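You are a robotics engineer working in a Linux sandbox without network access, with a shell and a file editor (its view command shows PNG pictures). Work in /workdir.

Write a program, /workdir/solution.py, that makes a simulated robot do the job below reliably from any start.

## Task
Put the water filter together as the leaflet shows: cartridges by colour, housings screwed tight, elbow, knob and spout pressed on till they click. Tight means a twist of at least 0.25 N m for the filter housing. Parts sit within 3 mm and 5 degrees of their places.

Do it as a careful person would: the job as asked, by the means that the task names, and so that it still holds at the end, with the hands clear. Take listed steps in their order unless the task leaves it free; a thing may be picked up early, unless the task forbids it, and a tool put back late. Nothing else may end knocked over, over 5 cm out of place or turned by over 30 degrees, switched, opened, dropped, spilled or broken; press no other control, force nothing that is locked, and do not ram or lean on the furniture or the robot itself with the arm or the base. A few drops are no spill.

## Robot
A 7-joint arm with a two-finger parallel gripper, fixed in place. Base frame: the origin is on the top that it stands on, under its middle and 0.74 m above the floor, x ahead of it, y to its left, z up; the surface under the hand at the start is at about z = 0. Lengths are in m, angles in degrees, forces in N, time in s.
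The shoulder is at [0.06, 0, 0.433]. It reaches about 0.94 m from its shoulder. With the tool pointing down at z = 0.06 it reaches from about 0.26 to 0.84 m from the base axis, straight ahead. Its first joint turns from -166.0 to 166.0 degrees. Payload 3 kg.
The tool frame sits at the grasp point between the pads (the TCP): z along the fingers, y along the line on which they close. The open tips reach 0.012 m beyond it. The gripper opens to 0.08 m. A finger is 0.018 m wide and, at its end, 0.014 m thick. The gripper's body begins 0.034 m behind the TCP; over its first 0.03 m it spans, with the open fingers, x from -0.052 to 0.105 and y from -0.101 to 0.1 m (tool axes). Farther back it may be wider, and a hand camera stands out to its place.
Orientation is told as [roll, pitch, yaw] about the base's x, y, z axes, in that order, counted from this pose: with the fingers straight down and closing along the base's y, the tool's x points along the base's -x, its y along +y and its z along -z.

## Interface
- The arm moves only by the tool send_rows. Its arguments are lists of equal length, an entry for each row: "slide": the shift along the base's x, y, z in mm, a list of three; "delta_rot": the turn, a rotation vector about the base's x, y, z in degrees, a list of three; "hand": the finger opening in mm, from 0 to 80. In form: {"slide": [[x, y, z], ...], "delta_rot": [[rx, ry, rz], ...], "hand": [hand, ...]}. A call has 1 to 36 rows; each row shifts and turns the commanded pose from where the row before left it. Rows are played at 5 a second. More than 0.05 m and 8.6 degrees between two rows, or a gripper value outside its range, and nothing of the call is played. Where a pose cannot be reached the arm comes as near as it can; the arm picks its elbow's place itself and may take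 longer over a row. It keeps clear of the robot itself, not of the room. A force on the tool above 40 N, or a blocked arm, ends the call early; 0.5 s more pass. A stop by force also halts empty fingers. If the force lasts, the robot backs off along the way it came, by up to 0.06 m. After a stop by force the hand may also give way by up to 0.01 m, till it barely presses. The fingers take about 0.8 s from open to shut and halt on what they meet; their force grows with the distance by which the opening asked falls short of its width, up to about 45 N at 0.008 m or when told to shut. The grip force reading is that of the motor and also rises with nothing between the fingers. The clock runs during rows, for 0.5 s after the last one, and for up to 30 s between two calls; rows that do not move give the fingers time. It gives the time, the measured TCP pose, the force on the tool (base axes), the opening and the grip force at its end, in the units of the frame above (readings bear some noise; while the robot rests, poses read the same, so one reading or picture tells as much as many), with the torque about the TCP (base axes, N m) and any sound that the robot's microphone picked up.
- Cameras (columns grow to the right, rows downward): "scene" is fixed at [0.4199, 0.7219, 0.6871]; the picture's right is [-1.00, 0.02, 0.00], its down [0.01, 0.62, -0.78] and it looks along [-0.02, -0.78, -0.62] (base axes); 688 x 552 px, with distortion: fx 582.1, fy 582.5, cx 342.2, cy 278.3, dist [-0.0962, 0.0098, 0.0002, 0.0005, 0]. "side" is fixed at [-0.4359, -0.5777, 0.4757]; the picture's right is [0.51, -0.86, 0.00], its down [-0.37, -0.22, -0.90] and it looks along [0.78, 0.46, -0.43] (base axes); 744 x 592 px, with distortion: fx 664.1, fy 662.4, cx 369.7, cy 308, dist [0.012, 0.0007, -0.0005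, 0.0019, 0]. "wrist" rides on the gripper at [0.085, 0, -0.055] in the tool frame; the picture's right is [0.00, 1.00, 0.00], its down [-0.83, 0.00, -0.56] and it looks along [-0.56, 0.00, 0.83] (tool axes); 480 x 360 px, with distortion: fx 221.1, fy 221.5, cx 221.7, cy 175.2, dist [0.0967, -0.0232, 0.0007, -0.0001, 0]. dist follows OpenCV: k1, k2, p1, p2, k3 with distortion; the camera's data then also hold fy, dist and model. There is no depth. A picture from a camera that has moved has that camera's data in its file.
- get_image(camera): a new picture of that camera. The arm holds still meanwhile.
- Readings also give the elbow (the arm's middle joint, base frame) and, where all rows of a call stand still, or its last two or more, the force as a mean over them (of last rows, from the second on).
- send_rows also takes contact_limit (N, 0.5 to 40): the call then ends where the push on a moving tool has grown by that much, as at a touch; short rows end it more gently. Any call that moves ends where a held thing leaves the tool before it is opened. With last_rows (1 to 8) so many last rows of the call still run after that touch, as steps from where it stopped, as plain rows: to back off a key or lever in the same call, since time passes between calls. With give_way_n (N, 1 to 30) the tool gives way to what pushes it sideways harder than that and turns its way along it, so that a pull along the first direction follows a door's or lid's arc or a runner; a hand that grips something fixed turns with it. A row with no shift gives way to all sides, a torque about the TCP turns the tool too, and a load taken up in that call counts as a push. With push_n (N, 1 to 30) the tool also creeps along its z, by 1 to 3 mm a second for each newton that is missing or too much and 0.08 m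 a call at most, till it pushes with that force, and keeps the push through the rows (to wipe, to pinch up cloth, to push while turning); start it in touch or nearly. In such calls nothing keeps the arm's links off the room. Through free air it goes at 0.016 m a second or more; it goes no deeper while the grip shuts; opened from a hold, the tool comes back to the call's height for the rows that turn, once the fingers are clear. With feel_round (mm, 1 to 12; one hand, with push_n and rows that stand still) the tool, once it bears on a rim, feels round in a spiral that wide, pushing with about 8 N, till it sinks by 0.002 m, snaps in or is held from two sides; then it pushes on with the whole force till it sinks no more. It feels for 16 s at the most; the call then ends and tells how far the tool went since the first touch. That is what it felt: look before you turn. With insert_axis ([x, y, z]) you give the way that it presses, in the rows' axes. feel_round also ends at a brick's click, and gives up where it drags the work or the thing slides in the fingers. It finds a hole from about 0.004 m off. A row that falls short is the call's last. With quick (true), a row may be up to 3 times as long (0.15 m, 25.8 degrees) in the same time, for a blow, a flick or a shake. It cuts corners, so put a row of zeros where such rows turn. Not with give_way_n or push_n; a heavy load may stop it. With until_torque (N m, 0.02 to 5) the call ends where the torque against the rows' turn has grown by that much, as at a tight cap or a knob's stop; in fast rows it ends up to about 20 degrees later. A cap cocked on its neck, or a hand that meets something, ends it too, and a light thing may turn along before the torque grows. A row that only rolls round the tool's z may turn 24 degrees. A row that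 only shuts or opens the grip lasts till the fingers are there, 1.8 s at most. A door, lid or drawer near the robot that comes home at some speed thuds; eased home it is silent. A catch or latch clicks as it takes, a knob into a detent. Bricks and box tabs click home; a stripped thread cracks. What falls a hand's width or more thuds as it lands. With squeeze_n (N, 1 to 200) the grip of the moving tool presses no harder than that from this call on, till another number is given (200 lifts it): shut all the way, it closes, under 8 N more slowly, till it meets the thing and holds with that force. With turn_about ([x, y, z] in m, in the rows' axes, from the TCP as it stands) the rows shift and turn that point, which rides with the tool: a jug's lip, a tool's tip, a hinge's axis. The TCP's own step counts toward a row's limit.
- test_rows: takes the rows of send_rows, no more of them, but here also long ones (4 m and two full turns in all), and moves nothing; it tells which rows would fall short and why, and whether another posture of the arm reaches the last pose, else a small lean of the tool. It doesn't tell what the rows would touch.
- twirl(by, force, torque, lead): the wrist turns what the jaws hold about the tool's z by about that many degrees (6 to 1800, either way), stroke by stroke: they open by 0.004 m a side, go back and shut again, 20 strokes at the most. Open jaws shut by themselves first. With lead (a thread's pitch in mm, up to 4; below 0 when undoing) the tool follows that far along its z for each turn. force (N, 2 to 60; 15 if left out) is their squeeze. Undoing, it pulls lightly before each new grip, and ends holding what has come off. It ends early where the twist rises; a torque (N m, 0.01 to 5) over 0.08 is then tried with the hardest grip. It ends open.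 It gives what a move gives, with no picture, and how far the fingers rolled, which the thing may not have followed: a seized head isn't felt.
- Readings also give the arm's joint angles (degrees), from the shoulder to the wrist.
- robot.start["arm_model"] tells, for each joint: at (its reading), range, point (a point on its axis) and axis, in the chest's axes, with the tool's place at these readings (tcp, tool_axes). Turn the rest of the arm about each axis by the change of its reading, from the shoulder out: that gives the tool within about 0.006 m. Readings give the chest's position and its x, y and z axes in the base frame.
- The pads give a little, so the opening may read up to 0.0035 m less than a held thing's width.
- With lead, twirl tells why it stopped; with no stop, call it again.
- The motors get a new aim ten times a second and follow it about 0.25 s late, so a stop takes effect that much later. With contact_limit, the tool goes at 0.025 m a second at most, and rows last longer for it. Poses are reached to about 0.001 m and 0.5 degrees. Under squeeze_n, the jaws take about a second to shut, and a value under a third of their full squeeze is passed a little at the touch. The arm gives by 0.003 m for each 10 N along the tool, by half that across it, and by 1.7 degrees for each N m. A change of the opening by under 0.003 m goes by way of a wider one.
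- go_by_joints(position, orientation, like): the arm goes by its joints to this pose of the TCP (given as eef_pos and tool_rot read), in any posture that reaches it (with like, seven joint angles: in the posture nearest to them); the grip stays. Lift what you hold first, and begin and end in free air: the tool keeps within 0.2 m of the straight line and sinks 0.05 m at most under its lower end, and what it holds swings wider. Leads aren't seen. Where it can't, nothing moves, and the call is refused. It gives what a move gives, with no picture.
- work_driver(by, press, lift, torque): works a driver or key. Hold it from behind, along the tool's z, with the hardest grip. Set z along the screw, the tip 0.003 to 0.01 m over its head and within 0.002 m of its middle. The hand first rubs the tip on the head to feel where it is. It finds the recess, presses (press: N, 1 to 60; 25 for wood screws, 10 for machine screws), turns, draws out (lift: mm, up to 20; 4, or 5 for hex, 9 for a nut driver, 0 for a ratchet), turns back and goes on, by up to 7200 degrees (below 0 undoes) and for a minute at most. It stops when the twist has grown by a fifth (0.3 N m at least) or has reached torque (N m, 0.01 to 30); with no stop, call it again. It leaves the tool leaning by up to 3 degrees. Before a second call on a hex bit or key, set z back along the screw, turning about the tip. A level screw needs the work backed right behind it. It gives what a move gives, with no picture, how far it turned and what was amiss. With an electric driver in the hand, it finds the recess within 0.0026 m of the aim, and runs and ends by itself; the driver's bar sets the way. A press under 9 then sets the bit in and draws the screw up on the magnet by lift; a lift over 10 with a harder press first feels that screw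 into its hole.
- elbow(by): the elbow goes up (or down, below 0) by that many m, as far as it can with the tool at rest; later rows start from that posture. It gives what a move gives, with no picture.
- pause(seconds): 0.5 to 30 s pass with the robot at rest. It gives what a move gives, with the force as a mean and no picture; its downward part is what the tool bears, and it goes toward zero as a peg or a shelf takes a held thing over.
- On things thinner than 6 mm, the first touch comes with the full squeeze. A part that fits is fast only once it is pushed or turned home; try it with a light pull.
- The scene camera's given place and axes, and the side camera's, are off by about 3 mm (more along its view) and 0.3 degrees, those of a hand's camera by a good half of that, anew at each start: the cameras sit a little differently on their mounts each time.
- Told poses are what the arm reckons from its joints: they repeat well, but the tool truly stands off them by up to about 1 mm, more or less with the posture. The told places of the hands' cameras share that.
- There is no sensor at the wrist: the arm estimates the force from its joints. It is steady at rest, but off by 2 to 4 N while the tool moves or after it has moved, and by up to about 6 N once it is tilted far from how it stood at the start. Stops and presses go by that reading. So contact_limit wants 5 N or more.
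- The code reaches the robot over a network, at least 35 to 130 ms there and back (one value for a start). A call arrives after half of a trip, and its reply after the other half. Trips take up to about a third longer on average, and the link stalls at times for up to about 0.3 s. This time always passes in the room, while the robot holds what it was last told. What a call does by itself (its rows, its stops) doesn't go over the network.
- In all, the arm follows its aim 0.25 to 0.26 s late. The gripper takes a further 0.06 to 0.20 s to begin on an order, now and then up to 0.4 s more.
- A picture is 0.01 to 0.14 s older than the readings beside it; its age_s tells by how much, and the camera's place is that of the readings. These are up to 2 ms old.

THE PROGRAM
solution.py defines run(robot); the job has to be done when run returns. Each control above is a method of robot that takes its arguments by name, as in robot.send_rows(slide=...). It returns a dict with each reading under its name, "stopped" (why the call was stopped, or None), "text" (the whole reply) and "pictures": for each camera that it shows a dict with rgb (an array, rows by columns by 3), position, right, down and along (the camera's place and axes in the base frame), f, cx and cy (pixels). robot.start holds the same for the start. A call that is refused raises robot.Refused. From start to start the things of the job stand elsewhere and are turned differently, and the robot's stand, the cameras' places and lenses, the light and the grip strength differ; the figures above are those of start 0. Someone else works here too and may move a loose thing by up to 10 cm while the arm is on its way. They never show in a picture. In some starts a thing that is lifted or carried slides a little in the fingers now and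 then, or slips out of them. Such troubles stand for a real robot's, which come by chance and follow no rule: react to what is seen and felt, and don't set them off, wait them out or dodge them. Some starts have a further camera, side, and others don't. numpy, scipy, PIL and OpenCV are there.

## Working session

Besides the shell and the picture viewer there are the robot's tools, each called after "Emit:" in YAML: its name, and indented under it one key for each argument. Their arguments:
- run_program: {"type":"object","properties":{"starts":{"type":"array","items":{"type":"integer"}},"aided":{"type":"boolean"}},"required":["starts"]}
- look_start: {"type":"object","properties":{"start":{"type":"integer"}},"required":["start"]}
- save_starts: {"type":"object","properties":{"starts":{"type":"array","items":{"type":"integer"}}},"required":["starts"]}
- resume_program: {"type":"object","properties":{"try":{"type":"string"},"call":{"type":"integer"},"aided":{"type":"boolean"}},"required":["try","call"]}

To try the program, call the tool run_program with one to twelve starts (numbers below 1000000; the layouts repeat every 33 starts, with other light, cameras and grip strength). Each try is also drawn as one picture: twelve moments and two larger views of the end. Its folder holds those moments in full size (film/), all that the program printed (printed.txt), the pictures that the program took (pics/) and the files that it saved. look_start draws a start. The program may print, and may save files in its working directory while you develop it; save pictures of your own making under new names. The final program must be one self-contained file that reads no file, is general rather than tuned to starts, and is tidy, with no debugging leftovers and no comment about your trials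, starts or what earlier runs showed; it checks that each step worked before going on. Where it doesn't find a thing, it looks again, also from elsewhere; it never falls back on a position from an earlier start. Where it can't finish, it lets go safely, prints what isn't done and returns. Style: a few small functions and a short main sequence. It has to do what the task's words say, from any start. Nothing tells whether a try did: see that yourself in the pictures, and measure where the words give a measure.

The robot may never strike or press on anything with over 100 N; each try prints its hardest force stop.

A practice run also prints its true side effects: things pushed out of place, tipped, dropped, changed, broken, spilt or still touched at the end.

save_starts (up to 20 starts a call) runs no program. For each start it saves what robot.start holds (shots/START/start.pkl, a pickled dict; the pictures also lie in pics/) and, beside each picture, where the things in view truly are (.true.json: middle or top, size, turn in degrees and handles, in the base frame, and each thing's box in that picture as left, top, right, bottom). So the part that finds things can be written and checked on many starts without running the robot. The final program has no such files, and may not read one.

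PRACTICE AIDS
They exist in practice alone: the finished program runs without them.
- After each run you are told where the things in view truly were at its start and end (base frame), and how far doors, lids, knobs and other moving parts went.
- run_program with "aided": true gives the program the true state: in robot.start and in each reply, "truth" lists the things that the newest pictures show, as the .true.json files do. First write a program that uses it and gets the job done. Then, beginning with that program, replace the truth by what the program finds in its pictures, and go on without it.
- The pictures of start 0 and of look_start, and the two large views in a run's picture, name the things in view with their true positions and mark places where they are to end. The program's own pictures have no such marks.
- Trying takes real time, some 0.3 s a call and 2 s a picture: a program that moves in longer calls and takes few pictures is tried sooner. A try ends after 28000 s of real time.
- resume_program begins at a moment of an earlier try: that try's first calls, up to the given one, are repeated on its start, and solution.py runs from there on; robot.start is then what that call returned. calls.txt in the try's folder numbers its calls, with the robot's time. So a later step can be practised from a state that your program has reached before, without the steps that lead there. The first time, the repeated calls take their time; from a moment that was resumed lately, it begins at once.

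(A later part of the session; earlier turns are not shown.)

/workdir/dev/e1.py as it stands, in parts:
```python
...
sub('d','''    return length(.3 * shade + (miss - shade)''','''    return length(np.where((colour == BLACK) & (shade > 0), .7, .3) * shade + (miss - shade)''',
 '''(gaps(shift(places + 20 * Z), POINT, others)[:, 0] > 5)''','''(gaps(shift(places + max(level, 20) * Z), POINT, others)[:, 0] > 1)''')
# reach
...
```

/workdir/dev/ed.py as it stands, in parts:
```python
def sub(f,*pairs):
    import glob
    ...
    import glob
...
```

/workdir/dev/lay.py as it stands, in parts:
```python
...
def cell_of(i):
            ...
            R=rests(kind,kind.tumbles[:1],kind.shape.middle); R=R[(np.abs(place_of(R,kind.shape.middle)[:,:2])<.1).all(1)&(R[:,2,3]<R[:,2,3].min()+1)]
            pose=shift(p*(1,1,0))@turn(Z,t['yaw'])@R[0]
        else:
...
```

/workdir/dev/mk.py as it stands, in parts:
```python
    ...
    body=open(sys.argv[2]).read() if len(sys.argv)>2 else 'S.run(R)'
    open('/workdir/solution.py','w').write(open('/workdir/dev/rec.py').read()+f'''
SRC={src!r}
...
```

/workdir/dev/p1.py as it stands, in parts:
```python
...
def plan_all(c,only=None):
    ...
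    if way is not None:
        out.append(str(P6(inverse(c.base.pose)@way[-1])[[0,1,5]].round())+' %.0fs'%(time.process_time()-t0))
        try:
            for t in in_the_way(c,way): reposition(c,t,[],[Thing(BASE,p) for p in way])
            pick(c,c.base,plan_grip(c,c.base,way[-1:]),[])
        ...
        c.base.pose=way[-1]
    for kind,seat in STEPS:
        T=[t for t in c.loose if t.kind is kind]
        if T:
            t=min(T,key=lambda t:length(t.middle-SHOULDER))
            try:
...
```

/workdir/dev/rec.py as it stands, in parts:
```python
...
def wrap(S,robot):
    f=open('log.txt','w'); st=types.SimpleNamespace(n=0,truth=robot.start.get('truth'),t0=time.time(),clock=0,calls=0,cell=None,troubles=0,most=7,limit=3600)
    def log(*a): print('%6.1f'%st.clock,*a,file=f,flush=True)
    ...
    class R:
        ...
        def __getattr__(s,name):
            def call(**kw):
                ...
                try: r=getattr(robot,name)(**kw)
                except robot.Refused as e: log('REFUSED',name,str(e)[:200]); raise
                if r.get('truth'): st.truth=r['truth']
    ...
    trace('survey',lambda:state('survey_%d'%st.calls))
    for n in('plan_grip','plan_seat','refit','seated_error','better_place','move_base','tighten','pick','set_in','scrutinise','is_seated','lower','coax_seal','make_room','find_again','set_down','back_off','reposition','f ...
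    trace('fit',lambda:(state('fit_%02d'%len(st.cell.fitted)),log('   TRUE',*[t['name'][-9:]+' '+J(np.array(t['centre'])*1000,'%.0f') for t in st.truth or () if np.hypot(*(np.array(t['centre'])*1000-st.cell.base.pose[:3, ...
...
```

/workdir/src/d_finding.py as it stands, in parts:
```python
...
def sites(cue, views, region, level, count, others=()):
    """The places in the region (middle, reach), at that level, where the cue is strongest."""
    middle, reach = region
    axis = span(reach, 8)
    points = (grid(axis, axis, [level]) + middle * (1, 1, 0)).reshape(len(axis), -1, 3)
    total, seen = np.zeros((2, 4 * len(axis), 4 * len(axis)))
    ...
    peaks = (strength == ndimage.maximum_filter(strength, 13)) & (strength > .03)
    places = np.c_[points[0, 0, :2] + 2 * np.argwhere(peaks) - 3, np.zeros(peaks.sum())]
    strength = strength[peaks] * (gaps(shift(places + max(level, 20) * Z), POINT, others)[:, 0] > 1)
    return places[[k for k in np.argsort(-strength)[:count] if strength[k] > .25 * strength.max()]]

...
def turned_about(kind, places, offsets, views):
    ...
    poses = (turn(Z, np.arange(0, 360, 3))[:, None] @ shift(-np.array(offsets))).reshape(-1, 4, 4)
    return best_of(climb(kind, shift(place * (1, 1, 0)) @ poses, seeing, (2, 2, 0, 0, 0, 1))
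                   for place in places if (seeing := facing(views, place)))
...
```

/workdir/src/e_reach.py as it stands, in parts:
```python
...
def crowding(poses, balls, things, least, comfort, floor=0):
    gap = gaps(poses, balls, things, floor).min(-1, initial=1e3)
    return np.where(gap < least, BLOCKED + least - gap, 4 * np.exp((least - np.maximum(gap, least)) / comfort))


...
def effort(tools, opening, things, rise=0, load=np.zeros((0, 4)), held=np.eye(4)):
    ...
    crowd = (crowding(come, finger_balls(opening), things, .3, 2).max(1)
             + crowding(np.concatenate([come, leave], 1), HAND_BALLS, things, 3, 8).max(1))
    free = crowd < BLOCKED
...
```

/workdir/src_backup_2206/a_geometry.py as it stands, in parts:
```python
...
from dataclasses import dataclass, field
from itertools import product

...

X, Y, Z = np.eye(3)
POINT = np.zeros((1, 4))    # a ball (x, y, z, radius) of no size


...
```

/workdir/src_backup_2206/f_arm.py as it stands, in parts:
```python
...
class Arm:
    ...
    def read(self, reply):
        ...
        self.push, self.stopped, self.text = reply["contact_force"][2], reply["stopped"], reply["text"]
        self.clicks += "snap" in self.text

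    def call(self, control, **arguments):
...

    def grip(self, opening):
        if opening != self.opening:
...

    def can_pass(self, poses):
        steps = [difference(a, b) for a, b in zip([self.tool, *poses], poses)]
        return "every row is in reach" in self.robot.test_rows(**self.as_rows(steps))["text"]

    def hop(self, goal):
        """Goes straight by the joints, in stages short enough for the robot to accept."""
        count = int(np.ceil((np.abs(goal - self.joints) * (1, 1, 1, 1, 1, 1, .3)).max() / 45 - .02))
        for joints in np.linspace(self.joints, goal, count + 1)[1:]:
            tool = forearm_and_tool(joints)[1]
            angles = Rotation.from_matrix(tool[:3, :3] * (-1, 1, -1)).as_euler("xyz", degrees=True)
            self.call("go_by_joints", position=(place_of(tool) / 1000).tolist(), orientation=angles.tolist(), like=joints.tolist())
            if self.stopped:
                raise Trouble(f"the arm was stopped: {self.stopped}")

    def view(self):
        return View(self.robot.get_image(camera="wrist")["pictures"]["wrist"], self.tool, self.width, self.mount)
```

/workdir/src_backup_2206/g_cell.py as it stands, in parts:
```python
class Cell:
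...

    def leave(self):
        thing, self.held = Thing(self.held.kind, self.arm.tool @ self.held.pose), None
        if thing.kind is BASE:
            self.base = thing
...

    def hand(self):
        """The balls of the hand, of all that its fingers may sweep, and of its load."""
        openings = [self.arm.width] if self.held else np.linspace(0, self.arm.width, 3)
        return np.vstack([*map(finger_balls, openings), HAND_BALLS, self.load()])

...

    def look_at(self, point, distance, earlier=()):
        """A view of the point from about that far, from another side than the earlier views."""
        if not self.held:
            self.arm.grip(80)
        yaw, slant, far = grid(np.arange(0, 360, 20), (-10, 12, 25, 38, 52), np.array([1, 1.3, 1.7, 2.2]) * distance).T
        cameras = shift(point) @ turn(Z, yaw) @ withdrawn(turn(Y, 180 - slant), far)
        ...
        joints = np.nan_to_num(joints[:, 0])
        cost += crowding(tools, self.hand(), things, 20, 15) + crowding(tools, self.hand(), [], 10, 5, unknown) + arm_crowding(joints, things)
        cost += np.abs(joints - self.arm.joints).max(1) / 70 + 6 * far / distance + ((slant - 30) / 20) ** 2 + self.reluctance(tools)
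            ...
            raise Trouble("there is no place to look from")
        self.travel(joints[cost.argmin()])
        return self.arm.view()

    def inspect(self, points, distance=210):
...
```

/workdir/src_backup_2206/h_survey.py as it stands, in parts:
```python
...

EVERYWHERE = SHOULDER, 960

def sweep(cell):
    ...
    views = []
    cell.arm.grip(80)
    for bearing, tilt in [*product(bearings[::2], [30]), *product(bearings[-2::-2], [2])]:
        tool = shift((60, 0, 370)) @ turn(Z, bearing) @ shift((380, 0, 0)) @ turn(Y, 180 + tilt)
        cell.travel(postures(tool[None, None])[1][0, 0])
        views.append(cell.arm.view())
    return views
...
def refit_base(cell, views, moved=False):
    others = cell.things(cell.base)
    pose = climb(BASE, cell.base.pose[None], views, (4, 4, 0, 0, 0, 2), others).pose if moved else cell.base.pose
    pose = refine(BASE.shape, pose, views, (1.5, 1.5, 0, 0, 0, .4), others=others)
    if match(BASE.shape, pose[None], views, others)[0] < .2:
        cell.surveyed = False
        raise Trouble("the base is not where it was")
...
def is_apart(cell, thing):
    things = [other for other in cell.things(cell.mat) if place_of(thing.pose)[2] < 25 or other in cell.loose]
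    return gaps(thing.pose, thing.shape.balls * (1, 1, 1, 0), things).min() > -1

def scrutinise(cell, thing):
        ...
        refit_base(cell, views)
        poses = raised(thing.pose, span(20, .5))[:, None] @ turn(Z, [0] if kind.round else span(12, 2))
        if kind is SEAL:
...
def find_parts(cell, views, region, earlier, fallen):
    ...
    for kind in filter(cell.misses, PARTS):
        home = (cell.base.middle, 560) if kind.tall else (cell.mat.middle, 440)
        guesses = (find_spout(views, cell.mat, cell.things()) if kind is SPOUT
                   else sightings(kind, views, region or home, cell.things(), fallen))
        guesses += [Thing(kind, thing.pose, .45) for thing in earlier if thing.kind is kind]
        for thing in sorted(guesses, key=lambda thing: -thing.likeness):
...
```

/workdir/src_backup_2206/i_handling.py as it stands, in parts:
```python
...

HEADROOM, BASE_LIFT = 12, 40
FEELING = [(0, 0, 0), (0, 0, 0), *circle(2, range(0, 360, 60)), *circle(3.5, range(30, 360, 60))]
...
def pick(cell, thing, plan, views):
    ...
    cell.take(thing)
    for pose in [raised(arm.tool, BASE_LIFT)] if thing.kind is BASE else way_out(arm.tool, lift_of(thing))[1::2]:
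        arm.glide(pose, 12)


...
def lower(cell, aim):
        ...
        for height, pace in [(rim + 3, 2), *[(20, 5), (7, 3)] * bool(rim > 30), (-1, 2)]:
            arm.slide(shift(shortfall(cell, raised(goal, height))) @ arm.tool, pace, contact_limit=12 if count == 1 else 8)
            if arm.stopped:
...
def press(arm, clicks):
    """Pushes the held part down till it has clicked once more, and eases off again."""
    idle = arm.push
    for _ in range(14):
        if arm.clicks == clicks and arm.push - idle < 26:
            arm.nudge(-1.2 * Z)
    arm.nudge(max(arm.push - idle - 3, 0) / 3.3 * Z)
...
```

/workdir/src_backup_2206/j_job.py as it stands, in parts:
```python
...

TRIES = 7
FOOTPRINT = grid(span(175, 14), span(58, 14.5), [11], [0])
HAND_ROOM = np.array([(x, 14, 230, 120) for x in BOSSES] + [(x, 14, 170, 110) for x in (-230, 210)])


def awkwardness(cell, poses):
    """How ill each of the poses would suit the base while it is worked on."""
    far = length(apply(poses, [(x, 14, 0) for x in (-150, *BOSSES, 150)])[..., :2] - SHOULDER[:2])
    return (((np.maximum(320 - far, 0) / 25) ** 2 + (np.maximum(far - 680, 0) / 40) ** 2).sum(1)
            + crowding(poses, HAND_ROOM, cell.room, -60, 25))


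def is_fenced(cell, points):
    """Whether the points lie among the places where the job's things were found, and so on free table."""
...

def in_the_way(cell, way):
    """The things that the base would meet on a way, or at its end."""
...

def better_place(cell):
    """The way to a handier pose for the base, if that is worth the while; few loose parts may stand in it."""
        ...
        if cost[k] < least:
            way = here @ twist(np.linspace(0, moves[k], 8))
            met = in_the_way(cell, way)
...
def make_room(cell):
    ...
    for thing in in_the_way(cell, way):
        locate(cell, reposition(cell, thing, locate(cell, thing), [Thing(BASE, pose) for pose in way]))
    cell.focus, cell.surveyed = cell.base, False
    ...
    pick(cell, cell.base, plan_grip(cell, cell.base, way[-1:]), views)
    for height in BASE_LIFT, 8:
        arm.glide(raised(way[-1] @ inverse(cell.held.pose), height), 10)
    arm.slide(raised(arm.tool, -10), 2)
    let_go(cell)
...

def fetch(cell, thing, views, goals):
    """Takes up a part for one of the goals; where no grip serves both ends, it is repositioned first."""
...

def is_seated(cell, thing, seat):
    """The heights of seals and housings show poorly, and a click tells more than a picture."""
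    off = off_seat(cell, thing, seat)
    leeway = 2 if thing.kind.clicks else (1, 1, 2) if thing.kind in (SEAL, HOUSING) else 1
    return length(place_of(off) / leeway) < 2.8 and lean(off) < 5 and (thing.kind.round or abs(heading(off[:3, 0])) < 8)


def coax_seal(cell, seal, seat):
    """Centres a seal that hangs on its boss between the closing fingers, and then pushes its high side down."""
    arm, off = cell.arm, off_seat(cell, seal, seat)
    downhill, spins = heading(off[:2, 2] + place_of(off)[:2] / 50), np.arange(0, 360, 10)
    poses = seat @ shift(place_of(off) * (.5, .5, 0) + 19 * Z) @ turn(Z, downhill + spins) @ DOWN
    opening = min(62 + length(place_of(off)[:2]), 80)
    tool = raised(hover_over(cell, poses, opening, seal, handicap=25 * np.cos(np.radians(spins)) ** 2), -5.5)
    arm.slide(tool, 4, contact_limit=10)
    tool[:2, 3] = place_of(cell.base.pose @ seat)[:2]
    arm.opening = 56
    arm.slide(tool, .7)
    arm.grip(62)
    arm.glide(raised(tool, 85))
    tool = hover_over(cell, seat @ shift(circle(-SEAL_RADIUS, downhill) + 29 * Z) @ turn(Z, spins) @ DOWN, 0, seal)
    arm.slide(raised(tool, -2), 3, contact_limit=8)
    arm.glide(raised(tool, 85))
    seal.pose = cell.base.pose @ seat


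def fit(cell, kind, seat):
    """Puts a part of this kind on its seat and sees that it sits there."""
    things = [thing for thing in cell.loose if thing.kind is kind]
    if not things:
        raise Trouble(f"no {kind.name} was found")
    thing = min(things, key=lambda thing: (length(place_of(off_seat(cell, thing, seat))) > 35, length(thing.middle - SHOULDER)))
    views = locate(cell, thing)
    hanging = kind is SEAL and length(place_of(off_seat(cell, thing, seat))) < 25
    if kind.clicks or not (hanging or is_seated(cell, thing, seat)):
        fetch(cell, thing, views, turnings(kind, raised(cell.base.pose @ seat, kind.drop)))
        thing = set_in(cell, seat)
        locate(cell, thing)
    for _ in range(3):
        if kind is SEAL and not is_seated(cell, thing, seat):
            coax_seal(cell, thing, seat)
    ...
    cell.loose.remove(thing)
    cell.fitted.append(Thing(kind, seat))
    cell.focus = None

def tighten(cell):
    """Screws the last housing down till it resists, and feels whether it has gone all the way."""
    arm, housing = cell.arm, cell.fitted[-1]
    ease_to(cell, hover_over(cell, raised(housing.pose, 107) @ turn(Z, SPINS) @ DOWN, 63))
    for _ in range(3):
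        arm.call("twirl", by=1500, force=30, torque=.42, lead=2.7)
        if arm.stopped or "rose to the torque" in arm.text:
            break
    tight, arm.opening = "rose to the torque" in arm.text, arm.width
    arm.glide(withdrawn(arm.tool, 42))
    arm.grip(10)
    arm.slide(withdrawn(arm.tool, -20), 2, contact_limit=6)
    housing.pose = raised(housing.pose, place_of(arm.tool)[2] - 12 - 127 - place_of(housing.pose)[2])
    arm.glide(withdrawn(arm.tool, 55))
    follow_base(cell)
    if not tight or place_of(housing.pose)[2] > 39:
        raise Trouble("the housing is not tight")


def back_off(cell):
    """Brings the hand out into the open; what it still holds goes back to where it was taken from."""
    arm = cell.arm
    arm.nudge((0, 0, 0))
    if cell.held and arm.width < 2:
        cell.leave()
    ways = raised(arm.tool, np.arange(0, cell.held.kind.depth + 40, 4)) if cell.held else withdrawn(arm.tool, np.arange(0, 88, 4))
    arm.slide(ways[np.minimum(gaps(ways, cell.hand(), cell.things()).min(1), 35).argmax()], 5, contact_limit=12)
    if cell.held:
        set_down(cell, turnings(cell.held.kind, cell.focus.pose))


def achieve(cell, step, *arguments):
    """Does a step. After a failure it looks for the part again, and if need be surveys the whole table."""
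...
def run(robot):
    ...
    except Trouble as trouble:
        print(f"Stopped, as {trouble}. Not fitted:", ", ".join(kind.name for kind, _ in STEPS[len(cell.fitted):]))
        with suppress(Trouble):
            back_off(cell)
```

```bash
cd /workdir/dev && cat > e2.py <<'E'
from ed import *
sub('a','''X, Y, Z = np.eye(3)
''','''X, Y, Z = np.eye(3)
FLAT = X + Y
''')
sub('d','''(gaps(shift(places + max(level, 20) * Z), POINT, others)[:, 0] > 1)''','''(gaps(shift(places + 20 * Z), POINT, others)[:, 0] > 5)''',
 '''"""The places in the region (middle, reach), at that level, where the cue is strongest."""''','''"""The places of a flat region (middle, reach) where the cue is strongest at that level above it."""''',
 '''+ middle * (1, 1, 0)).reshape(len(axis)''','''+ middle).reshape(len(axis)''',
 '''np.zeros(peaks.sum())]''','''np.full(peaks.sum(), middle[2])]''',
 '''shift(place * (1, 1, 0)) @ poses''','''shift(place) @ poses''')
sub('h','''EVERYWHERE = SHOULDER, 960''','''EVERYWHERE = SHOULDER * FLAT, 960''',
 '''        home = (cell.base.middle, 560) if kind.tall else (cell.mat.middle, 440)
        guesses = (find_spout(views, cell.mat, cell.things()) if kind is SPOUT
                   else sightings(kind, views, region or home, cell.things(), fallen))
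''','''        home = (cell.base.middle * FLAT, 560) if kind.tall else (cell.mat.middle * FLAT, 440)
        regions = [region or home] + [(place_of(cell.base.pose, 32 * Z), 184)] * (fallen and bool(cell.fence is not None))
        guesses = (find_spout(views, cell.mat, cell.things()) if kind is SPOUT
                   else [thing for area in regions for thing in sightings(kind, views, area, cell.things(), fallen)])
''',
'''    things = [other for other in cell.things(cell.mat) if place_of(thing.pose)[2] < 25 or other in cell.loose]
    return gaps(thing.pose, thing.shape.balls * (1, 1, 1, 0), things).min() > -1''',
'''    """Whether the thing has its place to itself. On the base, parts of different kinds go into one another."""
    others = [other for other in cell.things(cell.mat) if place_of(thing.pose)[2] < 25 or other in cell.loose or other.kind is thing.kind]
    return gaps(thing.pose, thing.shape.balls * (1, 1, 1, 0), others, -100).min() > .5''',
'''raised(thing.pose, span(20, .5))[:, None]''','''raised(thing.pose, np.arange(-kind.drop - 4, 20, .5))[:, None]''',
'''    others = cell.things(cell.base)
    pose = climb(''','''    others = cell.things(cell.base) + cell.in_hand()
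    pose = climb(''',
'''    if match(BASE.shape, pose[None], views, others)[0] < .2:
''','''    if sum(view.outline(BASE.shape, pose, others)[3].sum() for view in views) < 80:
        return
    if match(BASE.shape, pose[None], views, others)[0] < .15:
''',
'''    cell.arm.grip(80)
    for bearing''','''    for bearing''',
'''        cell.travel(postures(tool[None, None])[1][0, 0])
        views.append(cell.arm.view())''','''        views.append(cell.view_from(postures(tool[None, None])[1][0, 0]))''')
sub('g','''    def leave(self):
        thing, self.held = Thing(self.held.kind, self.arm.tool @ self.held.pose), None
''','''    def in_hand(self):
        return [Thing(self.held.kind, self.arm.tool @ self.held.pose)] if self.held else []

    def leave(self):
        thing, self.held = self.in_hand()[0], None
''',
'''    def hand(self):
        """The balls of the hand, of all that its fingers may sweep, and of its load."""
        openings = [self.arm.width] if self.held else np.linspace(0, self.arm.width, 3)
''','''    def hand(self, opening=0):
        """The balls of the hand, of all that its fingers may sweep, and of its load."""
        openings = [self.arm.width] if self.held else np.linspace(0, max(opening, self.arm.width), 3)
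''',
'''    def look_at(self, point, distance, earlier=()):
        """A view of the point from about that far, from another side than the earlier views."""
        if not self.held:
            self.arm.grip(80)
''','''    def view_from(self, joints):
        self.travel(joints)
        if not self.held:
            self.arm.grip(80)
        return self.arm.view()

    def look_at(self, point, distance, earlier=()):
        """A view of the point from about that far, from another side than the earlier views."""
''',
'''crowding(tools, self.hand(), things, 20, 15) + crowding(tools, self.hand(), [], 10, 5, unknown)''','''crowding(tools, self.hand(80), things, 20, 15) + crowding(tools, self.hand(80), [], 10, 5, unknown)''',
'''        self.travel(joints[cost.argmin()])
        return self.arm.view()
''','''        return self.view_from(joints[cost.argmin()])
''')
sub('f','''        self.clicks += "snap" in self.text
''','''        self.clicks += ("snap" in self.text) - ("pop" in self.text)
        self.rolled = reply.get("fingers rolled", 0)
''')
between('f','    def hop(self','    def view(self','''    def hop(self, goal):
        """Goes straight by the joints, in short stages; where the robot refuses one, the tool is led along that way."""
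        count = int(np.ceil((np.abs(goal - self.joints) * (1, 1, 1, 1, 1, 1, .3)).max() / 45 - .02))
        for joints in np.linspace(self.joints, goal, count + 1)[1:]:
            tools = forearm_and_tool(np.linspace(self.joints, joints, 31))[1]
            angles = Rotation.from_matrix(tools[-1, :3, :3] * (-1, 1, -1)).as_euler("xyz", degrees=True)
            try:
                self.call("go_by_joints", position=(place_of(tools[-1]) / 1000).tolist(), orientation=angles.tolist(), like=joints.tolist())
            except Trouble:
                self.call("send_rows", **self.rows_through(tools[1:]))
            if self.stopped or length(place_of(self.tool - tools[-1])) > 15:
                raise Trouble(f"the arm was stopped: {self.stopped}")

''')
sub('f','''    def can_pass(self, poses):
        steps = [difference(a, b) for a, b in zip([self.tool, *poses], poses)]
        return "every row is in reach" in self.robot.test_rows(**self.as_rows(steps))["text"]
''','''    def can_pass(self, poses):
        return "every row is in reach" in self.robot.test_rows(**self.rows_through(poses))["text"]
''','''    def grip(self, opening):''','''    def rows_through(self, poses):
        return self.as_rows([difference(a, b) for a, b in zip([self.tool, *poses], poses)])

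    def grip(self, opening):''')
sub('e','''crowding(np.concatenate([come, leave], 1), HAND_BALLS, things, 3, 8).max(1))''','''crowding(np.concatenate([come, leave], 1), HAND_BALLS, things, .5, 11).max(1))''',
 '''    return np.where(gap < least, BLOCKED + least - gap, 4 * np.exp((least - np.maximum(gap, least)) / comfort))''',
 '''    """A cost that is small where the balls stay clear by more than the comfort, and rises steeply as they come to the least gap."""
    spare = (gap - least) / comfort
    return np.where(spare < 0, BLOCKED + least - gap, 4 * np.exp(-np.abs(spare)) + 20 * np.exp(-8 * np.abs(spare)))''',
 '''    gap = gaps(poses, balls, things, floor).min(-1, initial=1e3)
    """A cost that is small where the balls stay clear by more than the comfort, and rises steeply as they come to the least gap."""
''','''    """A cost that is small where the balls stay clear by more than the comfort, and rises steeply as they come to the least gap."""
    gap = gaps(poses, balls, things, floor).min(-1, initial=1e3)
''')
sub('i','''HEADROOM, BASE_LIFT = 12, 40''','''HEADROOM = 12''',
'''    for pose in [raised(arm.tool, BASE_LIFT)] if thing.kind is BASE else way_out(arm.tool, lift_of(thing))[1::2]:
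        arm.glide(pose, 12)
''','''    if thing.kind is not BASE:
        for pose in way_out(arm.tool, lift_of(thing))[1::2]:
            arm.glide(pose, 12)
''',
'''contact_limit=12 if count == 1 else 8)''','''contact_limit=8 + bool(count) * (8 if cell.held.kind.clicks else 4))''',
'''    """Pushes the held part down till it has clicked once more, and eases off again."""
    idle = arm.push
    for _ in range(14):
        if arm.clicks == clicks and arm.push - idle < 26:
''','''    """Pushes the held part down till it has clicked once more and is home, and eases off again."""
    idle = arm.push
    for _ in range(14):
        if arm.push - idle < (26 if arm.clicks == clicks else 6):
''')
# job
between('j','def awkwardness','def is_fenced','''def awkwardness(cell, poses):
    """How ill each of the poses would suit the base while it is worked on."""
    far = length(apply(poses, [(x, 14, 0) for x in (-150, 150, *BOSSES)])[..., :2] - SHOULDER[:2])
    near = np.maximum((320, 320, 350, 350, 350) - far, 0) / (25, 25, 12, 12, 12)
    return (near ** 2 + (np.maximum(far - 680, 0) / 40) ** 2).sum(1) + crowding(poses, HAND_ROOM, cell.room, -60, 25)


''')
between('j','def in_the_way','def better_place','''def lifted_way(cell, move):
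    """The poses through which the base is carried, as high as the stand's overhang allows, and last where it stands."""
    way = cell.base.pose @ twist(np.linspace(0, move, 8))
    top = np.vstack([FOOTPRINT + (0, 0, 22, 0), BASE.shape.balls])
    lift = next((lift for lift in (40, 30, 22) if gaps(raised(way, lift), top, cell.room, -100).min() > -3), 15)
    return np.concatenate([raised(way, lift), way[-1:]])


def in_the_way(cell, way):
    return [thing for thing in cell.things(cell.base) if gaps(way, FOOTPRINT, [thing], -100).min() < 8]


''')
sub('j','''way = here @ twist(np.linspace(0, moves[k], 8))''','''way = lifted_way(cell, moves[k])''',
'''[Thing(BASE, pose) for pose in way]''','''[Thing(BASE, raised(pose, -place_of(pose)[2])) for pose in way]''',
'''    for height in BASE_LIFT, 8:
        arm.glide(raised(way[-1] @ inverse(cell.held.pose), height), 10)
''','''    for pose in way[0], way[-2], raised(way[-1], 8):
        arm.glide(pose @ inverse(cell.held.pose), 10)
''')
between('j','def is_seated','def fit(','''def is_seated(cell, thing, seat):
    """No part can sit too low. The heights of seals and housings show poorly, and a click tells more than a picture."""
    off = off_seat(cell, thing, seat)
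    miss = np.maximum(place_of(off), (-np.inf, -np.inf, 0))
    leeway = 2 if thing.kind.clicks else (1, 1, 2) if thing.kind in (SEAL, HOUSING) else 1
    return length(miss / leeway) < 2.8 and lean(off) < 5 and (thing.kind.round or abs(heading(off[:3, 0])) < 8)


def coax_seal(cell, seal, seat):
    """Centres a seal that hangs on its boss between the closing fingers, and then pushes it down with their tips."""
    arm, off = cell.arm, off_seat(cell, seal, seat)
    downhill = heading(off[:2, 2] + place_of(off)[:2] / 50)
    poses = seat @ shift(place_of(off) * FLAT / 2 + 19 * Z) @ turn(Z, downhill + SPINS) @ DOWN
    opening = min(62 + length(place_of(off)[:2]), 80)
    tool = raised(hover_over(cell, poses, opening, seal, handicap=40 * np.cos(np.radians(SPINS)) ** 2), -5.5)
    arm.slide(tool, 4, contact_limit=10)
    tool[:2, 3] = place_of(cell.base.pose @ seat)[:2]
    arm.opening = 56
    arm.slide(tool, .7)
    arm.grip(62)
    arm.glide(raised(tool, 23))
    for opening, height in (38, 13), (49, 2):
        arm.grip(opening)
        arm.slide(raised(tool, height), 3, contact_limit=10)
        arm.nudge(3 * Z)
    arm.glide(raised(tool, 85))
    seal.pose = cell.base.pose @ seat


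def choose(cell, kind, seat, goals):
    """The part of this kind that is at the seat already, or else the nearest one that can be gripped."""
    things = sorted((thing for thing in cell.loose if thing.kind is kind), key=lambda thing: length(thing.middle - SHOULDER))
    if not things:
        raise Trouble(f"no {kind.name} was found")
    at_seat = (thing for thing in things if length(place_of(off_seat(cell, thing, seat))) < 35)
    in_reach = (thing for thing in things if len(things) > 1 and plan_grip(cell, thing, goals))
    return next(chain(at_seat, in_reach, things))


''')
sub('a','from itertools import product','from itertools import chain, product')
between('j','def fit(','    hanging = ','''def fit(cell, kind, seat):
    """Puts a part of this kind on its seat and sees that it sits there."""
    goals = turnings(kind, raised(cell.base.pose @ seat, kind.drop))
    thing = choose(cell, kind, seat, goals)
    views = locate(cell, thing)
''')
sub('j','fetch(cell, thing, views, turnings(kind, raised(cell.base.pose @ seat, kind.drop)))','fetch(cell, thing, views, goals)')
between('j','def tighten','def achieve','''def tighten(cell):
    """Screws the last housing down till it resists, which must not come before the end of its thread."""
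    arm, housing = cell.arm, cell.fitted[-1]
    ease_to(cell, hover_over(cell, raised(housing.pose, 107) @ turn(Z, SPINS) @ DOWN, 63))
    start = place_of(arm.tool)
    for _ in range(3):
        arm.call("twirl", by=1500, force=30, torque=.42, lead=2.7)
        housing.pose[2, 3] = max(housing.pose[2, 3] - arm.rolled * THREAD_PITCH / 360, THREAD_END)
        resists = "rose to the torque" in arm.text
        if arm.stopped or resists:
            break
    arm.opening = 63
    arm.nudge((0, 0, 0))
    cell.base.pose = shift((place_of(arm.tool) - start) * FLAT) @ cell.base.pose
    arm.glide(withdrawn(arm.tool, 85))
    follow_base(cell)
    if not resists or housing.pose[2, 3] > THREAD_END + 2:
        raise Trouble("the housing is not tight")


def back_off(cell):
    """Brings the hand out into the open; what it still holds goes back to where it was taken from."""
    arm = cell.arm
    arm.nudge((0, 0, 0))
    ways = raised(arm.tool, np.arange(0, cell.held.kind.depth + 40, 4)) if cell.holds() else withdrawn(arm.tool, np.arange(0, 88, 4))
    arm.slide(ways[np.minimum(gaps(ways, cell.hand(), cell.things()).min(1), 35).argmax()], 5, contact_limit=12)
    if cell.holds():
        set_down(cell, turnings(cell.held.kind, cell.focus.pose))


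''')
sub('j','cell.fitted.append(Thing(kind, seat))','cell.fitted.append(Thing(kind, seat.copy()))',
 '''TRIES = 7
''','''TRIES = 7
THREAD_PITCH, THREAD_END = 2.5, 36.5
''')
sub('g','''    def in_hand(self):''','''    def holds(self):
        """Whether a thing is still between the fingers; one that has slipped out is taken to lie below them."""
        if self.held and self.arm.width < 2:
            thing = self.leave()
            thing.pose = raised(thing.pose, -apply(thing.pose, thing.shape.rims)[:, 2].min())
        return bool(self.held)

    def in_hand(self):''')
E
python3 e2.py && sed -i 's/\* (1, 1, 0)/* FLAT/g' ../src/*.py && grep -n "FLAT" ../src/*.py | wc -l; grep -n "BASE_LIFT" ../src/*.py; python3 - <<'E'
from ed import *
sub('/workdir/dev/rec.py','most=7,limit=3600','most=14,limit=5400',
"log('REFUSED',name,str(e)[:200]); raise","log('REFUSED',name,str(e)[:200],'from',J(st.cell.arm.joints,'%.0f'),'to',J(kw.get('like',[]),'%.0f')); raise",
"'follow_base','press')","'follow_base','press','choose')")
sub('/workdir/dev/p1.py',"t=min(T,key=lambda t:length(t.middle-SHOULDER))","t=choose(c,kind,seat,turnings(kind,raised(c.base.pose@seat,kind.drop)))",
"out.append(str(P6(inverse(c.base.pose)@way[-1])[[0,1,5]].round())+' %.0fs'%(time.process_time()-t0))","out.append(str(P6(inverse(c.base.pose)@way[-1])[[0,1,5]].round())+' lift %.0f %.0fs'%(way[0,2,3],time.process_time()-t0))",
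"[Thing(BASE,p) for p in way]","[Thing(BASE,raised(p,-p[2,3])) for p in way]",
"    for kind,seat in STEPS:","    out.append('r%.0f'%length(apply(c.base.pose,[(x,14,0) for x in BOSSES])[:,:2]-SHOULDER[:2]).min())\n    for kind,seat in STEPS:")
E
python3 -c "import vd"; (python3 p1.py $(seq 0 2 32) > ../tmp/p_even.txt 2>&1 &) ; sleep 3; timeout 570 python3 p1.py $(seq 1 2 32) > ../tmp/p_odd.txt 2>&1; sort -n ../tmp/p_even.txt ../tmp/p_odd.txt
```

```text
9
0 [ 30.  60. -45.] lift 40 2s | bas@40 | r349 | cx1 | cx3 (42s)
1 r363 (37s)
2 [-105.   30.    0.] lift 40 14s | r328 | elb@40 (52s)
3 [-105.  -30.   37.] lift 40 10s | moved housing 123 lean 0 | r359 | sea@45 | elb@40 (47s)
4 r454 | sea@45 | sea@40 (33s)
5 [-30.  15.   7.] lift 40 0s | r358 | sea@45 | moved elbow 534 lean 0 | elb@40 (38s)
6 r404 | elb@45 (36s)
7 [-45.  45.  45.] lift 40 14s | r361 (50s)
8 [-30.  45.  22.] lift 40 5s | r352 | sto@40 | elb@40 (42s)
9 [-90. 135.   0.] lift 30 4s | moved white cartridge 295 lean 0 | moved black cartridge 286 lean 0 | r350 | sea@45 | moved elbow 172 lean 90 (49s)
10 [-45.  75.   0.] lift 40 9s | moved stopper 353 lean 0 | r348 (49s)
11 [-60.  45.  15.] lift 40 0s | r346 | sea@40 | elb@40 (40s)
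12 [-45.  45.  38.] lift 30 20s | r362 | cx1 | tw 2/1 | elb@50 (61s)
13 [ 15. -15.   0.] lift 40 1s | r371 | moved elbow 447 lean 0 (43s)
14 [ 15. -30.   0.] lift 40 1s | r346 | sea@40 | moved elbow 120 lean 90 | moved elbow 27 lean 15 (49s)
15 [-45. -45. -38.] lift 40 4s | r351 | sea@45 (42s)
16 [-15.  15. -30.] lift 30 1s | r360 | NOGRIP screen | elb@50 (39s)
17 [ 0. 15.  7.] lift 40 1s | r348 | elb@40 (34s)
18 [-15.  60.   7.] lift 40 3s | r357 | sto@45 | scr@55 | elb@45 (36s)
19 [-15.  60.  22.] lift 40 1s | r351 (38s)
20 [  90. -120.   15.] lift 30 3s | r344 | sea@40 | sea@40 (38s)
21 [-15. 120.   7.] lift 40 4s | moved stopper 415 lean 0 | r335 | sea@45 (38s)
22 [   0. -105.    0.] lift 40 2s | moved stopper 280 lean 0 | r342 (40s)
23 [-120.   90.    7.] lift 15 7s | moved white cartridge 706 lean 0 | moved stopper 273 lean 0 | bas@40 | r345 (43s)
24 r357 | elb@40 (36s)
25 r394 | elb@60 (35s)
```

```bash
cd /workdir/dev && timeout 400 python3 p1.py 27 29 31 > ../tmp/p_odd2.txt 2>&1; sleep 20; sort -n ../tmp/p_even.txt ../tmp/p_odd2.txt | tail -7
```

```text
26 r433 | sto@40 | elb@40 (36s)
27 [-15. 120.   7.] lift 30 2s | moved black cartridge 549 lean 0 | moved screen 337 lean 0 | r336 | elb@40 (46s)
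28 r421 | sea@40 | moved elbow 540 lean 0 (39s)
29 r392 | sea@45 | scr@40 | elb@50 (33s)
30 [-30.  60.  30.] lift 40 15s | bas@40 | r343 | cx1 | elb@45 (54s)
31 [-45.  15.  15.] lift 40 1s | r352 (35s)
32 [-30.  60. -15.] lift 40 5s | r335 | sea@45 | moved elbow 193 lean 90 (43s)
```

```bash
cd /workdir/dev && cat > q11.py <<'E'
from p1 import *
ims=[]
for i in (2,9,16,21,23,27):
    c=cell_of(i); fence(c); w=better_place(c)
    ims.append(topmap(c,[Thing(BASE,w[-1])] if w is not None else [],size=420,mid=(200,0),half=700))
show(ims,3)
c=cell_of(16); t=[t for t in c.loose if t.kind is SCREEN][0]; print(P6(t.pose),[ (u.kind.name,P6(u.pose).round()) for u in c.things(t) if length(u.middle-t.middle)<150])
E
python3 q11.py
```

```text
[ 280.96 -160.67    4.62  -86.63   27.31  121.45] [('mat', array([319., -34.,   0.,   0.,   0., -82.])), ('seal', array([230., -46.,  16.,   0.,   0.,   8.])), ('stopper', array([ 269., -276.,    0.,    0.,    0.,  161.])), ('seal', array([319., -34.,  16.,   0.,   0.,   8.]))]
```

View /workdir/tmp/a.png

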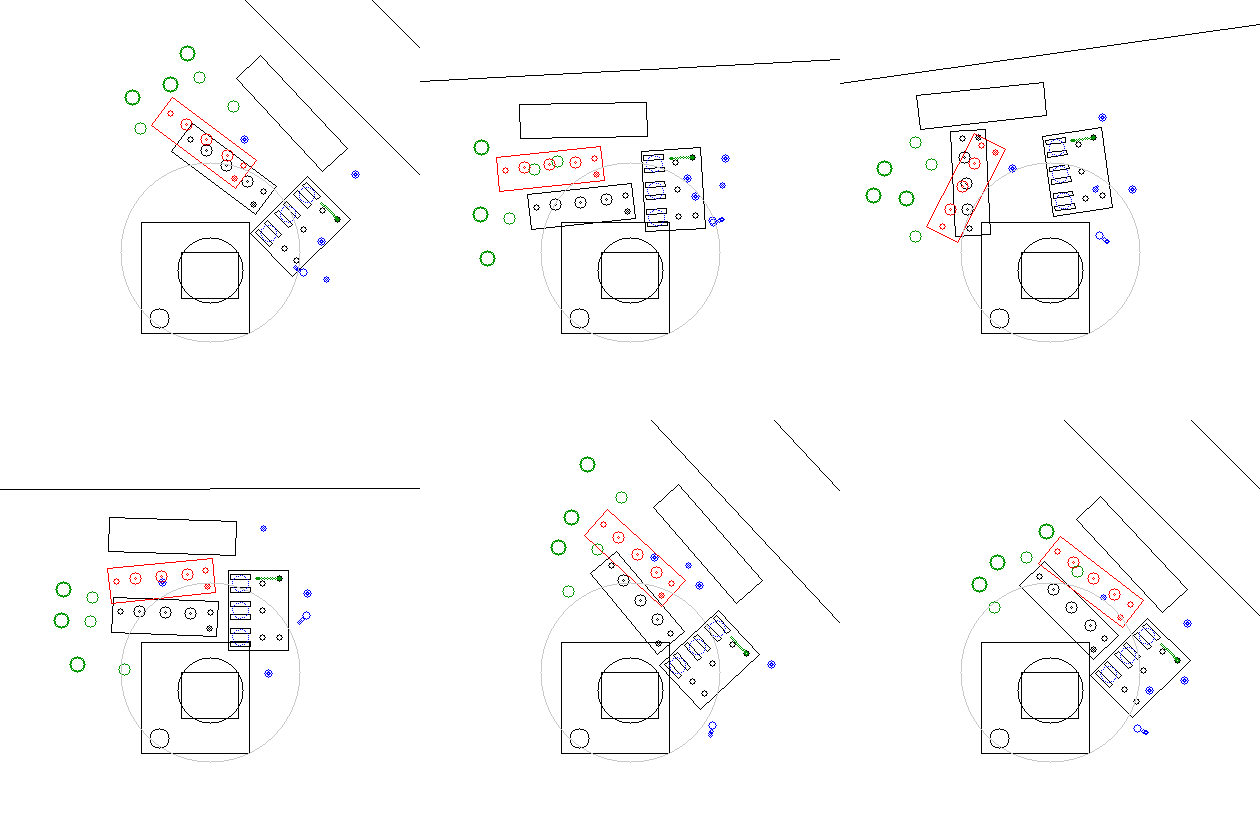

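```bash
cd /workdir && git status 2>/dev/null | head -3; ls -d src*; grep -n "def holds" -A6 src/g_cell.py
```

```text
src
src_backup_2206
33:    def holds(self):
34-        """Whether a thing is still between the fingers; one that has slipped out is taken to lie below them."""
35-        if self.held and self.arm.width < 2:
36-            thing = self.leave()
37-            thing.pose = raised(thing.pose, -apply(thing.pose, thing.shape.rims)[:, 2].min())
38-        return bool(self.held)
39-
```

```bash
cd /workdir/dev && cat > q12.py <<'E'
from p1 import *
c=cell_of(16); fence(c); w=better_place(c); c.base.pose=w[-1]
t=[t for t in c.loose if t.kind is SCREEN][0]
c.loose=[u for u in c.loose if u.kind in (SCREEN,ELBOW,KNOB,SPOUT)]
c.fitted=[Thing(k,s) for k,s in STEPS[:12]]
th=c.things(t)
for poses,wd,h in SCREEN.grips+rough_grips(t):
    T=t.pose@poses; W=why(c,T,wd+11,th); e=effort(T,wd+11,th,lift_of(t),t.shape.balls,inverse(poses))[0]
    if W[:,0].any(): print(wd,h,W.sum(0),W.all(1).sum(),e.min().round(),(180-lean(T[e.argmin()])).round())
print([x for x in truth(16) if 'screen' in x['name']])
E
python3 q12.py
```

```text
[{'name': 'inlet screen', 'centre': [0.27, -0.153, 0.017], 'size': [0.022, 0.022, 0.028], 'yaw': 145.0, 'tilt': 71, 'foot_top_z': [-0.002, 0.036], 'box': [304, 383, 318, 394]}]
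```

```bash
cd /workdir/dev && python3 - <<'E'
from ed import *
sub('/workdir/dev/lay.py',"pose=shift(p*(1,1,0))@turn(Z,t['yaw'])@R[0]","pose=shift(p*(1,1,0))@turn(Z,t['yaw'])@R[0]; pose=raised(pose,8*(MAT.shape.distance(apply(inverse(mat),[p*(1,1,0)+4*Z]))[0]<0))")
E
python3 q12.py | tail -12; K=screen python3 p1.py 16; grep -h "turned_about\|find_parts" -A0 ../runs/023_start115/log.txt | head -3; grep -i "screen" ../runs/023_start115/log.txt | cut -c1-200 | head
```

```text
23.941496483524787 40 [2 2 2 2 2] 2 102.0 0.0
26.862153839975292 40 [2 2 2 2 2] 2 102.0 0.0
28.184893853346665 40 [2 2 2 2 2] 2 106.0 0.0
28.656335200659157 40 [2 2 2 2 2] 2 112.0 0.0
28.793956364879705 40 [2 2 2 2 2] 2 107.0 0.0
28.231922763246473 40 [2 2 2 2 2] 2 104.0 0.0
27.513583545415145 40 [2 2 2 2 2] 2 104.0 0.0
[{'name': 'inlet screen', 'centre': [0.27, -0.153, 0.017], 'size': [0.022, 0.022, 0.028], 'yaw': 145.0, 'tilt': 71, 'foot_top_z': [-0.002, 0.036], 'box': [304, 383, 318, 394]}]
16 [-15.  15. -30.] lift 30 1s | r360 | NOGRIP screen (19s)
  38.4 >> turned_about base    -> <base 287.8 263.1 0.0 lean 0.0 yaw 3.4 L0.61> (2s)
  38.4 >> turned_about base    -> <base 288.4 263.4 0.0 lean 0.0 yaw 3.4 L0.61> (1s)
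--
 144.1 >> scrutinise  <screen 269.0 -151.1 2.9 lean 10.7 yaw 1.2 L0.43> -> <screen 257.5 -160.8 12.6 lean 71.0 yaw 37.3 L0.41>  (2s)
 155.2       <screen 257.5 -160.8 12.6 lean 71.0 yaw 37.3 L0.41>
 664.3       <screen 257.5 -160.8 12.6 lean 71.0 yaw 37.3 L0.41>
1271.6 >> scrutinise  <screen 257.5 -160.8 12.6 lean 71.0 yaw 37.3 L0.41> -> <screen 257.4 -160.5 12.6 lean 71.0 yaw 37.6 L0.41>  (2s)
1271.6 >> is_seated  <screen 257.4 -160.5 12.6 lean 71.0 yaw 37.6 L0.41> -150.0 12.0 37.5 lean 0.0 yaw 0.0 -> False (0s)
1271.6 >> plan_grip  <screen 257.4 -160.5 12.6 lean 71.0 yaw 37.6 L0.41>  -> -2.6 0.0 34.2 lean 60.0 yaw -180.0 12 -19.2 16.7 -17.6 164.7 -66.8 6.1 -187.0 (2s)
1287.1 >> pick  <screen 258.1 -161.7 12.8 lean 71.1 yaw 37.3 L0.41> -2.6 0.0 34.2 lean 60.0 yaw -180.0 12 -19.2 16.7 -17.6 164.7 -66.8 6.1 -187.0  ->  (0s)
1308.2 >> set_in  -150.0 12.0 37.5 lean 0.0 yaw 0.0 -> <screen 125.1 322.5 36.8 lean 0.2 yaw -52.1 L0.00> (1s)
1321.0 >> scrutinise  <screen 125.1 322.5 36.8 lean 0.2 yaw -52.1 L0.00> -> <screen 125.6 322.2 37.8 lean 0.2 yaw -50.4 L0.70>  (1s)
1321.0 >> is_seated  <screen 125.6 322.2 37.8 lean 0.2 yaw -50.4 L0.00> -150.0 12.0 37.5 lean 0.0 yaw 0.0 -> True (0s)
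```

```bash
cd /workdir/dev && cat > q13.py <<'E'
from vd import *
import time
# seal and black cartridge likeness in the sweep views with the new darkness rule
for run in ['023_start101','023_start108','023_start110','023_start120','023_start124','023_start131']:
    c=state(run,'survey_*'); V=views(run,1,23); out=[]
    for t in c.loose:
        if t.kind.colour==BLACK: out.append('%s %.2f/%.2f'%(t.kind.name[:3],t.likeness,likeness(t.kind,t.pose[None],facing(V,t.middle,c.things(t)),c.things(t))[0]))
    print(run,out)
E
python3 q13.py; python3 q10.py | cut -c1-200 | sed 's/sh[-0-9.]* oc[0-9.]* //g'
```

```text
023_start101 ['sea 0.68/0.68', 'sea 0.67/0.67', 'sea 0.64/0.64', 'bla 0.84/0.85']
023_start108 ['sea 0.67/0.67', 'sea 0.66/0.66', 'sea 0.65/0.65', 'bla 0.79/0.82']
023_start110 ['sea 0.68/0.68', 'sea 0.61/0.56', 'sea 0.52/0.54', 'bla 0.87/0.87']
023_start120 ['sea 0.69/0.69', 'sea 0.68/0.68', 'sea 0.63/0.63', 'bla 0.87/0.87']
023_start124 ['sea 0.72/0.72', 'sea 0.69/0.69', 'sea 0.67/0.67', 'bla 0.85/0.85']
023_start131 ['sea 0.68/0.68', 'sea 0.66/0.66', 'sea 0.60/0.48', 'bla 0.84/0.84']
101 seal L0.86 f0.06 | BARE L0.01 f1.00 | seal L0.74 f0.00 | BARE L-0.05 f0.83
102 
108 seal L0.84 f0.02 | BARE L0.03 f0.88
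109 seal L0.80 f0.00 | BARE L0.01 f0.87 | seal L0.73 f0.00 | BARE L0.09 f0.86
110 seal L0.79 f0.03 | BARE L-0.06 f0.92 | seal L0.82 f0.00 | BARE L-0.01 f0.90
113 seal L0.75 f0.00 | BARE L0.12 f0.77 | seal L0.75 f0.00 | BARE L0.06 f0.79
115 seal L0.78 f0.03 | BARE L-0.03 f0.91 | seal L0.76 f0.00 | BARE L-0.05 f0.95
120 seal L0.80 f0.00 | BARE L-0.02 f1.00 | seal L0.82 f0.03 | BARE L-0.03 f1.00
124 seal L0.75 f0.00 | BARE L-0.04 f0.90 | seal L0.81 f0.03 | BARE L0.08 f0.84
126 seal L0.84 f0.03 | BARE L0.06 f0.90 | seal L0.86 f0.03 | BARE L-0.00 f0.91
128 seal L0.81 f0.03 | BARE L-0.01 f0.94 | seal L0.75 f0.00 | BARE L-0.03 f0.87
131 seal L0.72 f0.03 | BARE L-0.01 f0.88 | seal L0.76 f0.03 | BARE L-0.01 f0.83
```

```bash
cd /workdir/dev && cat > q12.py <<'E'
from p1 import *
c=state('023_start115','fit_12'); t=[t for t in c.loose if t.kind is SCREEN][0]
p=plan_grip(c,t,turnings(SCREEN,c.base.pose@STEPS[12][1])); print(P6(t.pose),P6(inverse(c.mat.pose)@t.pose),p and P6(p[0]))
c=cell_of(16); t=[t for t in c.loose if t.kind is SCREEN][0]; print(P6(t.pose),P6(inverse(c.mat.pose)@t.pose))
th=c.things(t)
for poses,wd,h in rough_grips(t):
    T=t.pose@poses; lv=way_out(T,lift_of(t))
    print(round(wd),gaps(way_in(T),finger_balls(wd+11),th).min().round(1),gaps(lv[:,2:]@inverse(poses)[:,None],t.shape.balls,th).min().round(1),effort(T,wd+11,th,lift_of(t),t.shape.balls,inverse(poses))[0])
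E
python3 q12.py
```

```text
[ 257.46 -160.75   12.62  -23.05   68.35   32.32] [117.7  -76.37  12.62 -72.46  42.12 101.58] [ -2.6    0.    34.2  155.88  -0.    90.  ]
[ 280.96 -160.67   12.62  -86.63   27.31  121.45] [ 119.82  -55.25   12.62   80.01   34.79 -112.18]
24 2.7 47.4 [103.79 102.24]
27 2.7 47.4 [101.81 102.11]
28 0.8 47.4 [105.95 106.08]
29 0.5 47.4 [111.58 111.59]
29 0.8 47.4 [106.79 106.79]
28 2.7 47.4 [103.72 103.72]
28 1.9 47.4 [103.57 103.57]
25 -4.6 47.4 [100. 100.]
21 -9.7 47.4 [100. 100.]
21 -10.3 47.4 [100. 100.]
21 -7.8 47.4 [100. 100.]
21 -2.9 47.4 [100. 100.]
```

```bash
cd /workdir/dev && python3 - <<'E'
from ed import *
between('j','def back_off','def achieve','''def parking(cell):
    """The poses in which the held thing can be left: where it came from, unless it was taken off the base."""
    kind, origin = cell.held.kind, cell.focus
    if kind is SPOUT:
        return cell.mat.pose @ shift(SPOUT_HOLDER) @ turn(Z, SPINS)
    if kind is not BASE and cell.is_on_base(origin):
        return free_spot(cell, origin) @ shift(3 * Z) @ turn(Z, SPINS)
    return turnings(kind, origin.pose)


def back_off(cell):
    """Brings the hand out into the open, and puts away what it still holds."""
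    arm = cell.arm
    arm.nudge((0, 0, 0))
    ways = raised(arm.tool, np.arange(0, cell.held.kind.depth + 40, 4)) if cell.holds() else withdrawn(arm.tool, np.arange(0, 88, 4))
    arm.slide(ways[np.minimum(gaps(ways, cell.hand(), cell.things()).min(1), 35).argmax()], 5, contact_limit=12)
    if cell.holds():
        set_down(cell, parking(cell))


def give_up(cell):
    """Empties the hand; what can't be put away is lowered onto whatever is below it."""
    with suppress(Trouble):
        back_off(cell)
    with suppress(Trouble):
        if cell.holds():
            cell.arm.slide(raised(cell.arm.tool, -place_of(cell.arm.tool)[2]), 10, contact_limit=8)
            let_go(cell)


''')
sub('j','''        with suppress(Trouble):
            back_off(cell)
''' if False else '''STEPS[len(cell.fitted):]))
        with suppress(Trouble):
            back_off(cell)
''','''STEPS[len(cell.fitted):]))
        give_up(cell)
''')
sub('h','''(fallen and bool(cell.fence is not None))''','''(fallen and cell.fence is not None)''')
E
python3 -c "import vd"; python3 -m pyflakes sol.py 2>/dev/null; cd .. && python3 dev/mk.py dev && wc solution.py && sed -n '/^def back_off/,$p' src/j_job.py
```

```text
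   74  9613 82342 solution.py
def back_off(cell):
    """Brings the hand out into the open, and puts away what it still holds."""
    arm = cell.arm
    arm.nudge((0, 0, 0))
    ways = raised(arm.tool, np.arange(0, cell.held.kind.depth + 40, 4)) if cell.holds() else withdrawn(arm.tool, np.arange(0, 88, 4))
    arm.slide(ways[np.minimum(gaps(ways, cell.hand(), cell.things()).min(1), 35).argmax()], 5, contact_limit=12)
    if cell.holds():
        set_down(cell, parking(cell))


def give_up(cell):
    """Empties the hand; what can't be put away is lowered onto whatever is below it."""
    with suppress(Trouble):
        back_off(cell)
    with suppress(Trouble):
        if cell.holds():
            cell.arm.slide(raised(cell.arm.tool, -place_of(cell.arm.tool)[2]), 10, contact_limit=8)
            let_go(cell)


def achieve(cell, step, *arguments):
    """Does a step. After a failure it looks for the part again, and if need be surveys the whole table."""
    cell.tried, cell.balked = [], []
    for attempt in range(TRIES):
        try:
            if attempt:
                back_off(cell)
            if attempt and cell.focus and cell.surveyed:
                find_again(cell, cell.focus)
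            if attempt == 3 or not cell.surveyed or attempt and any(map(cell.misses, PARTS)):
                survey(cell)
            return step(cell, *arguments)
        except Trouble as trouble:
            print(f"Attempt {attempt + 1}: {trouble}.")
            cell.tried, cell.balked = [], cell.balked + cell.tried
    raise Trouble("too many attempts have failed")


def run(robot):
    cell = Cell(robot)
    try:
        achieve(cell, make_room)
        for kind, seat in STEPS:
            achieve(cell, fit, kind, seat)
            if kind is HOUSING:
                achieve(cell, tighten)
        print("The filter is put together.")
    except Trouble as trouble:
        print(f"Stopped, as {trouble}. Not fitted:", ", ".join(kind.name for kind, _ in STEPS[len(cell.fitted):]))
        give_up(cell)
```

```bash
cd /workdir/dev && python3 - <<'E'
from ed import *
between('g','    def holds(self)','    def in_hand','''    def holds(self):
        """Whether a thing is still between the fingers. One that has slipped out is looked for below them, or on its seat."""
        if self.held and self.arm.width < 2:
            thing, (kind, seat) = self.leave(), STEPS[len(self.fitted)]
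            over_seat = thing.kind is kind and self.is_on_base(thing)
            thing.pose = raised(self.base.pose @ seat, kind.drop) if over_seat else raised(thing.pose, -place_of(thing.pose)[2])
        return bool(self.held)

''')
E
python3 -c "import vd"; cd .. && python3 dev/mk.py dev
```

```text
(no output)
```

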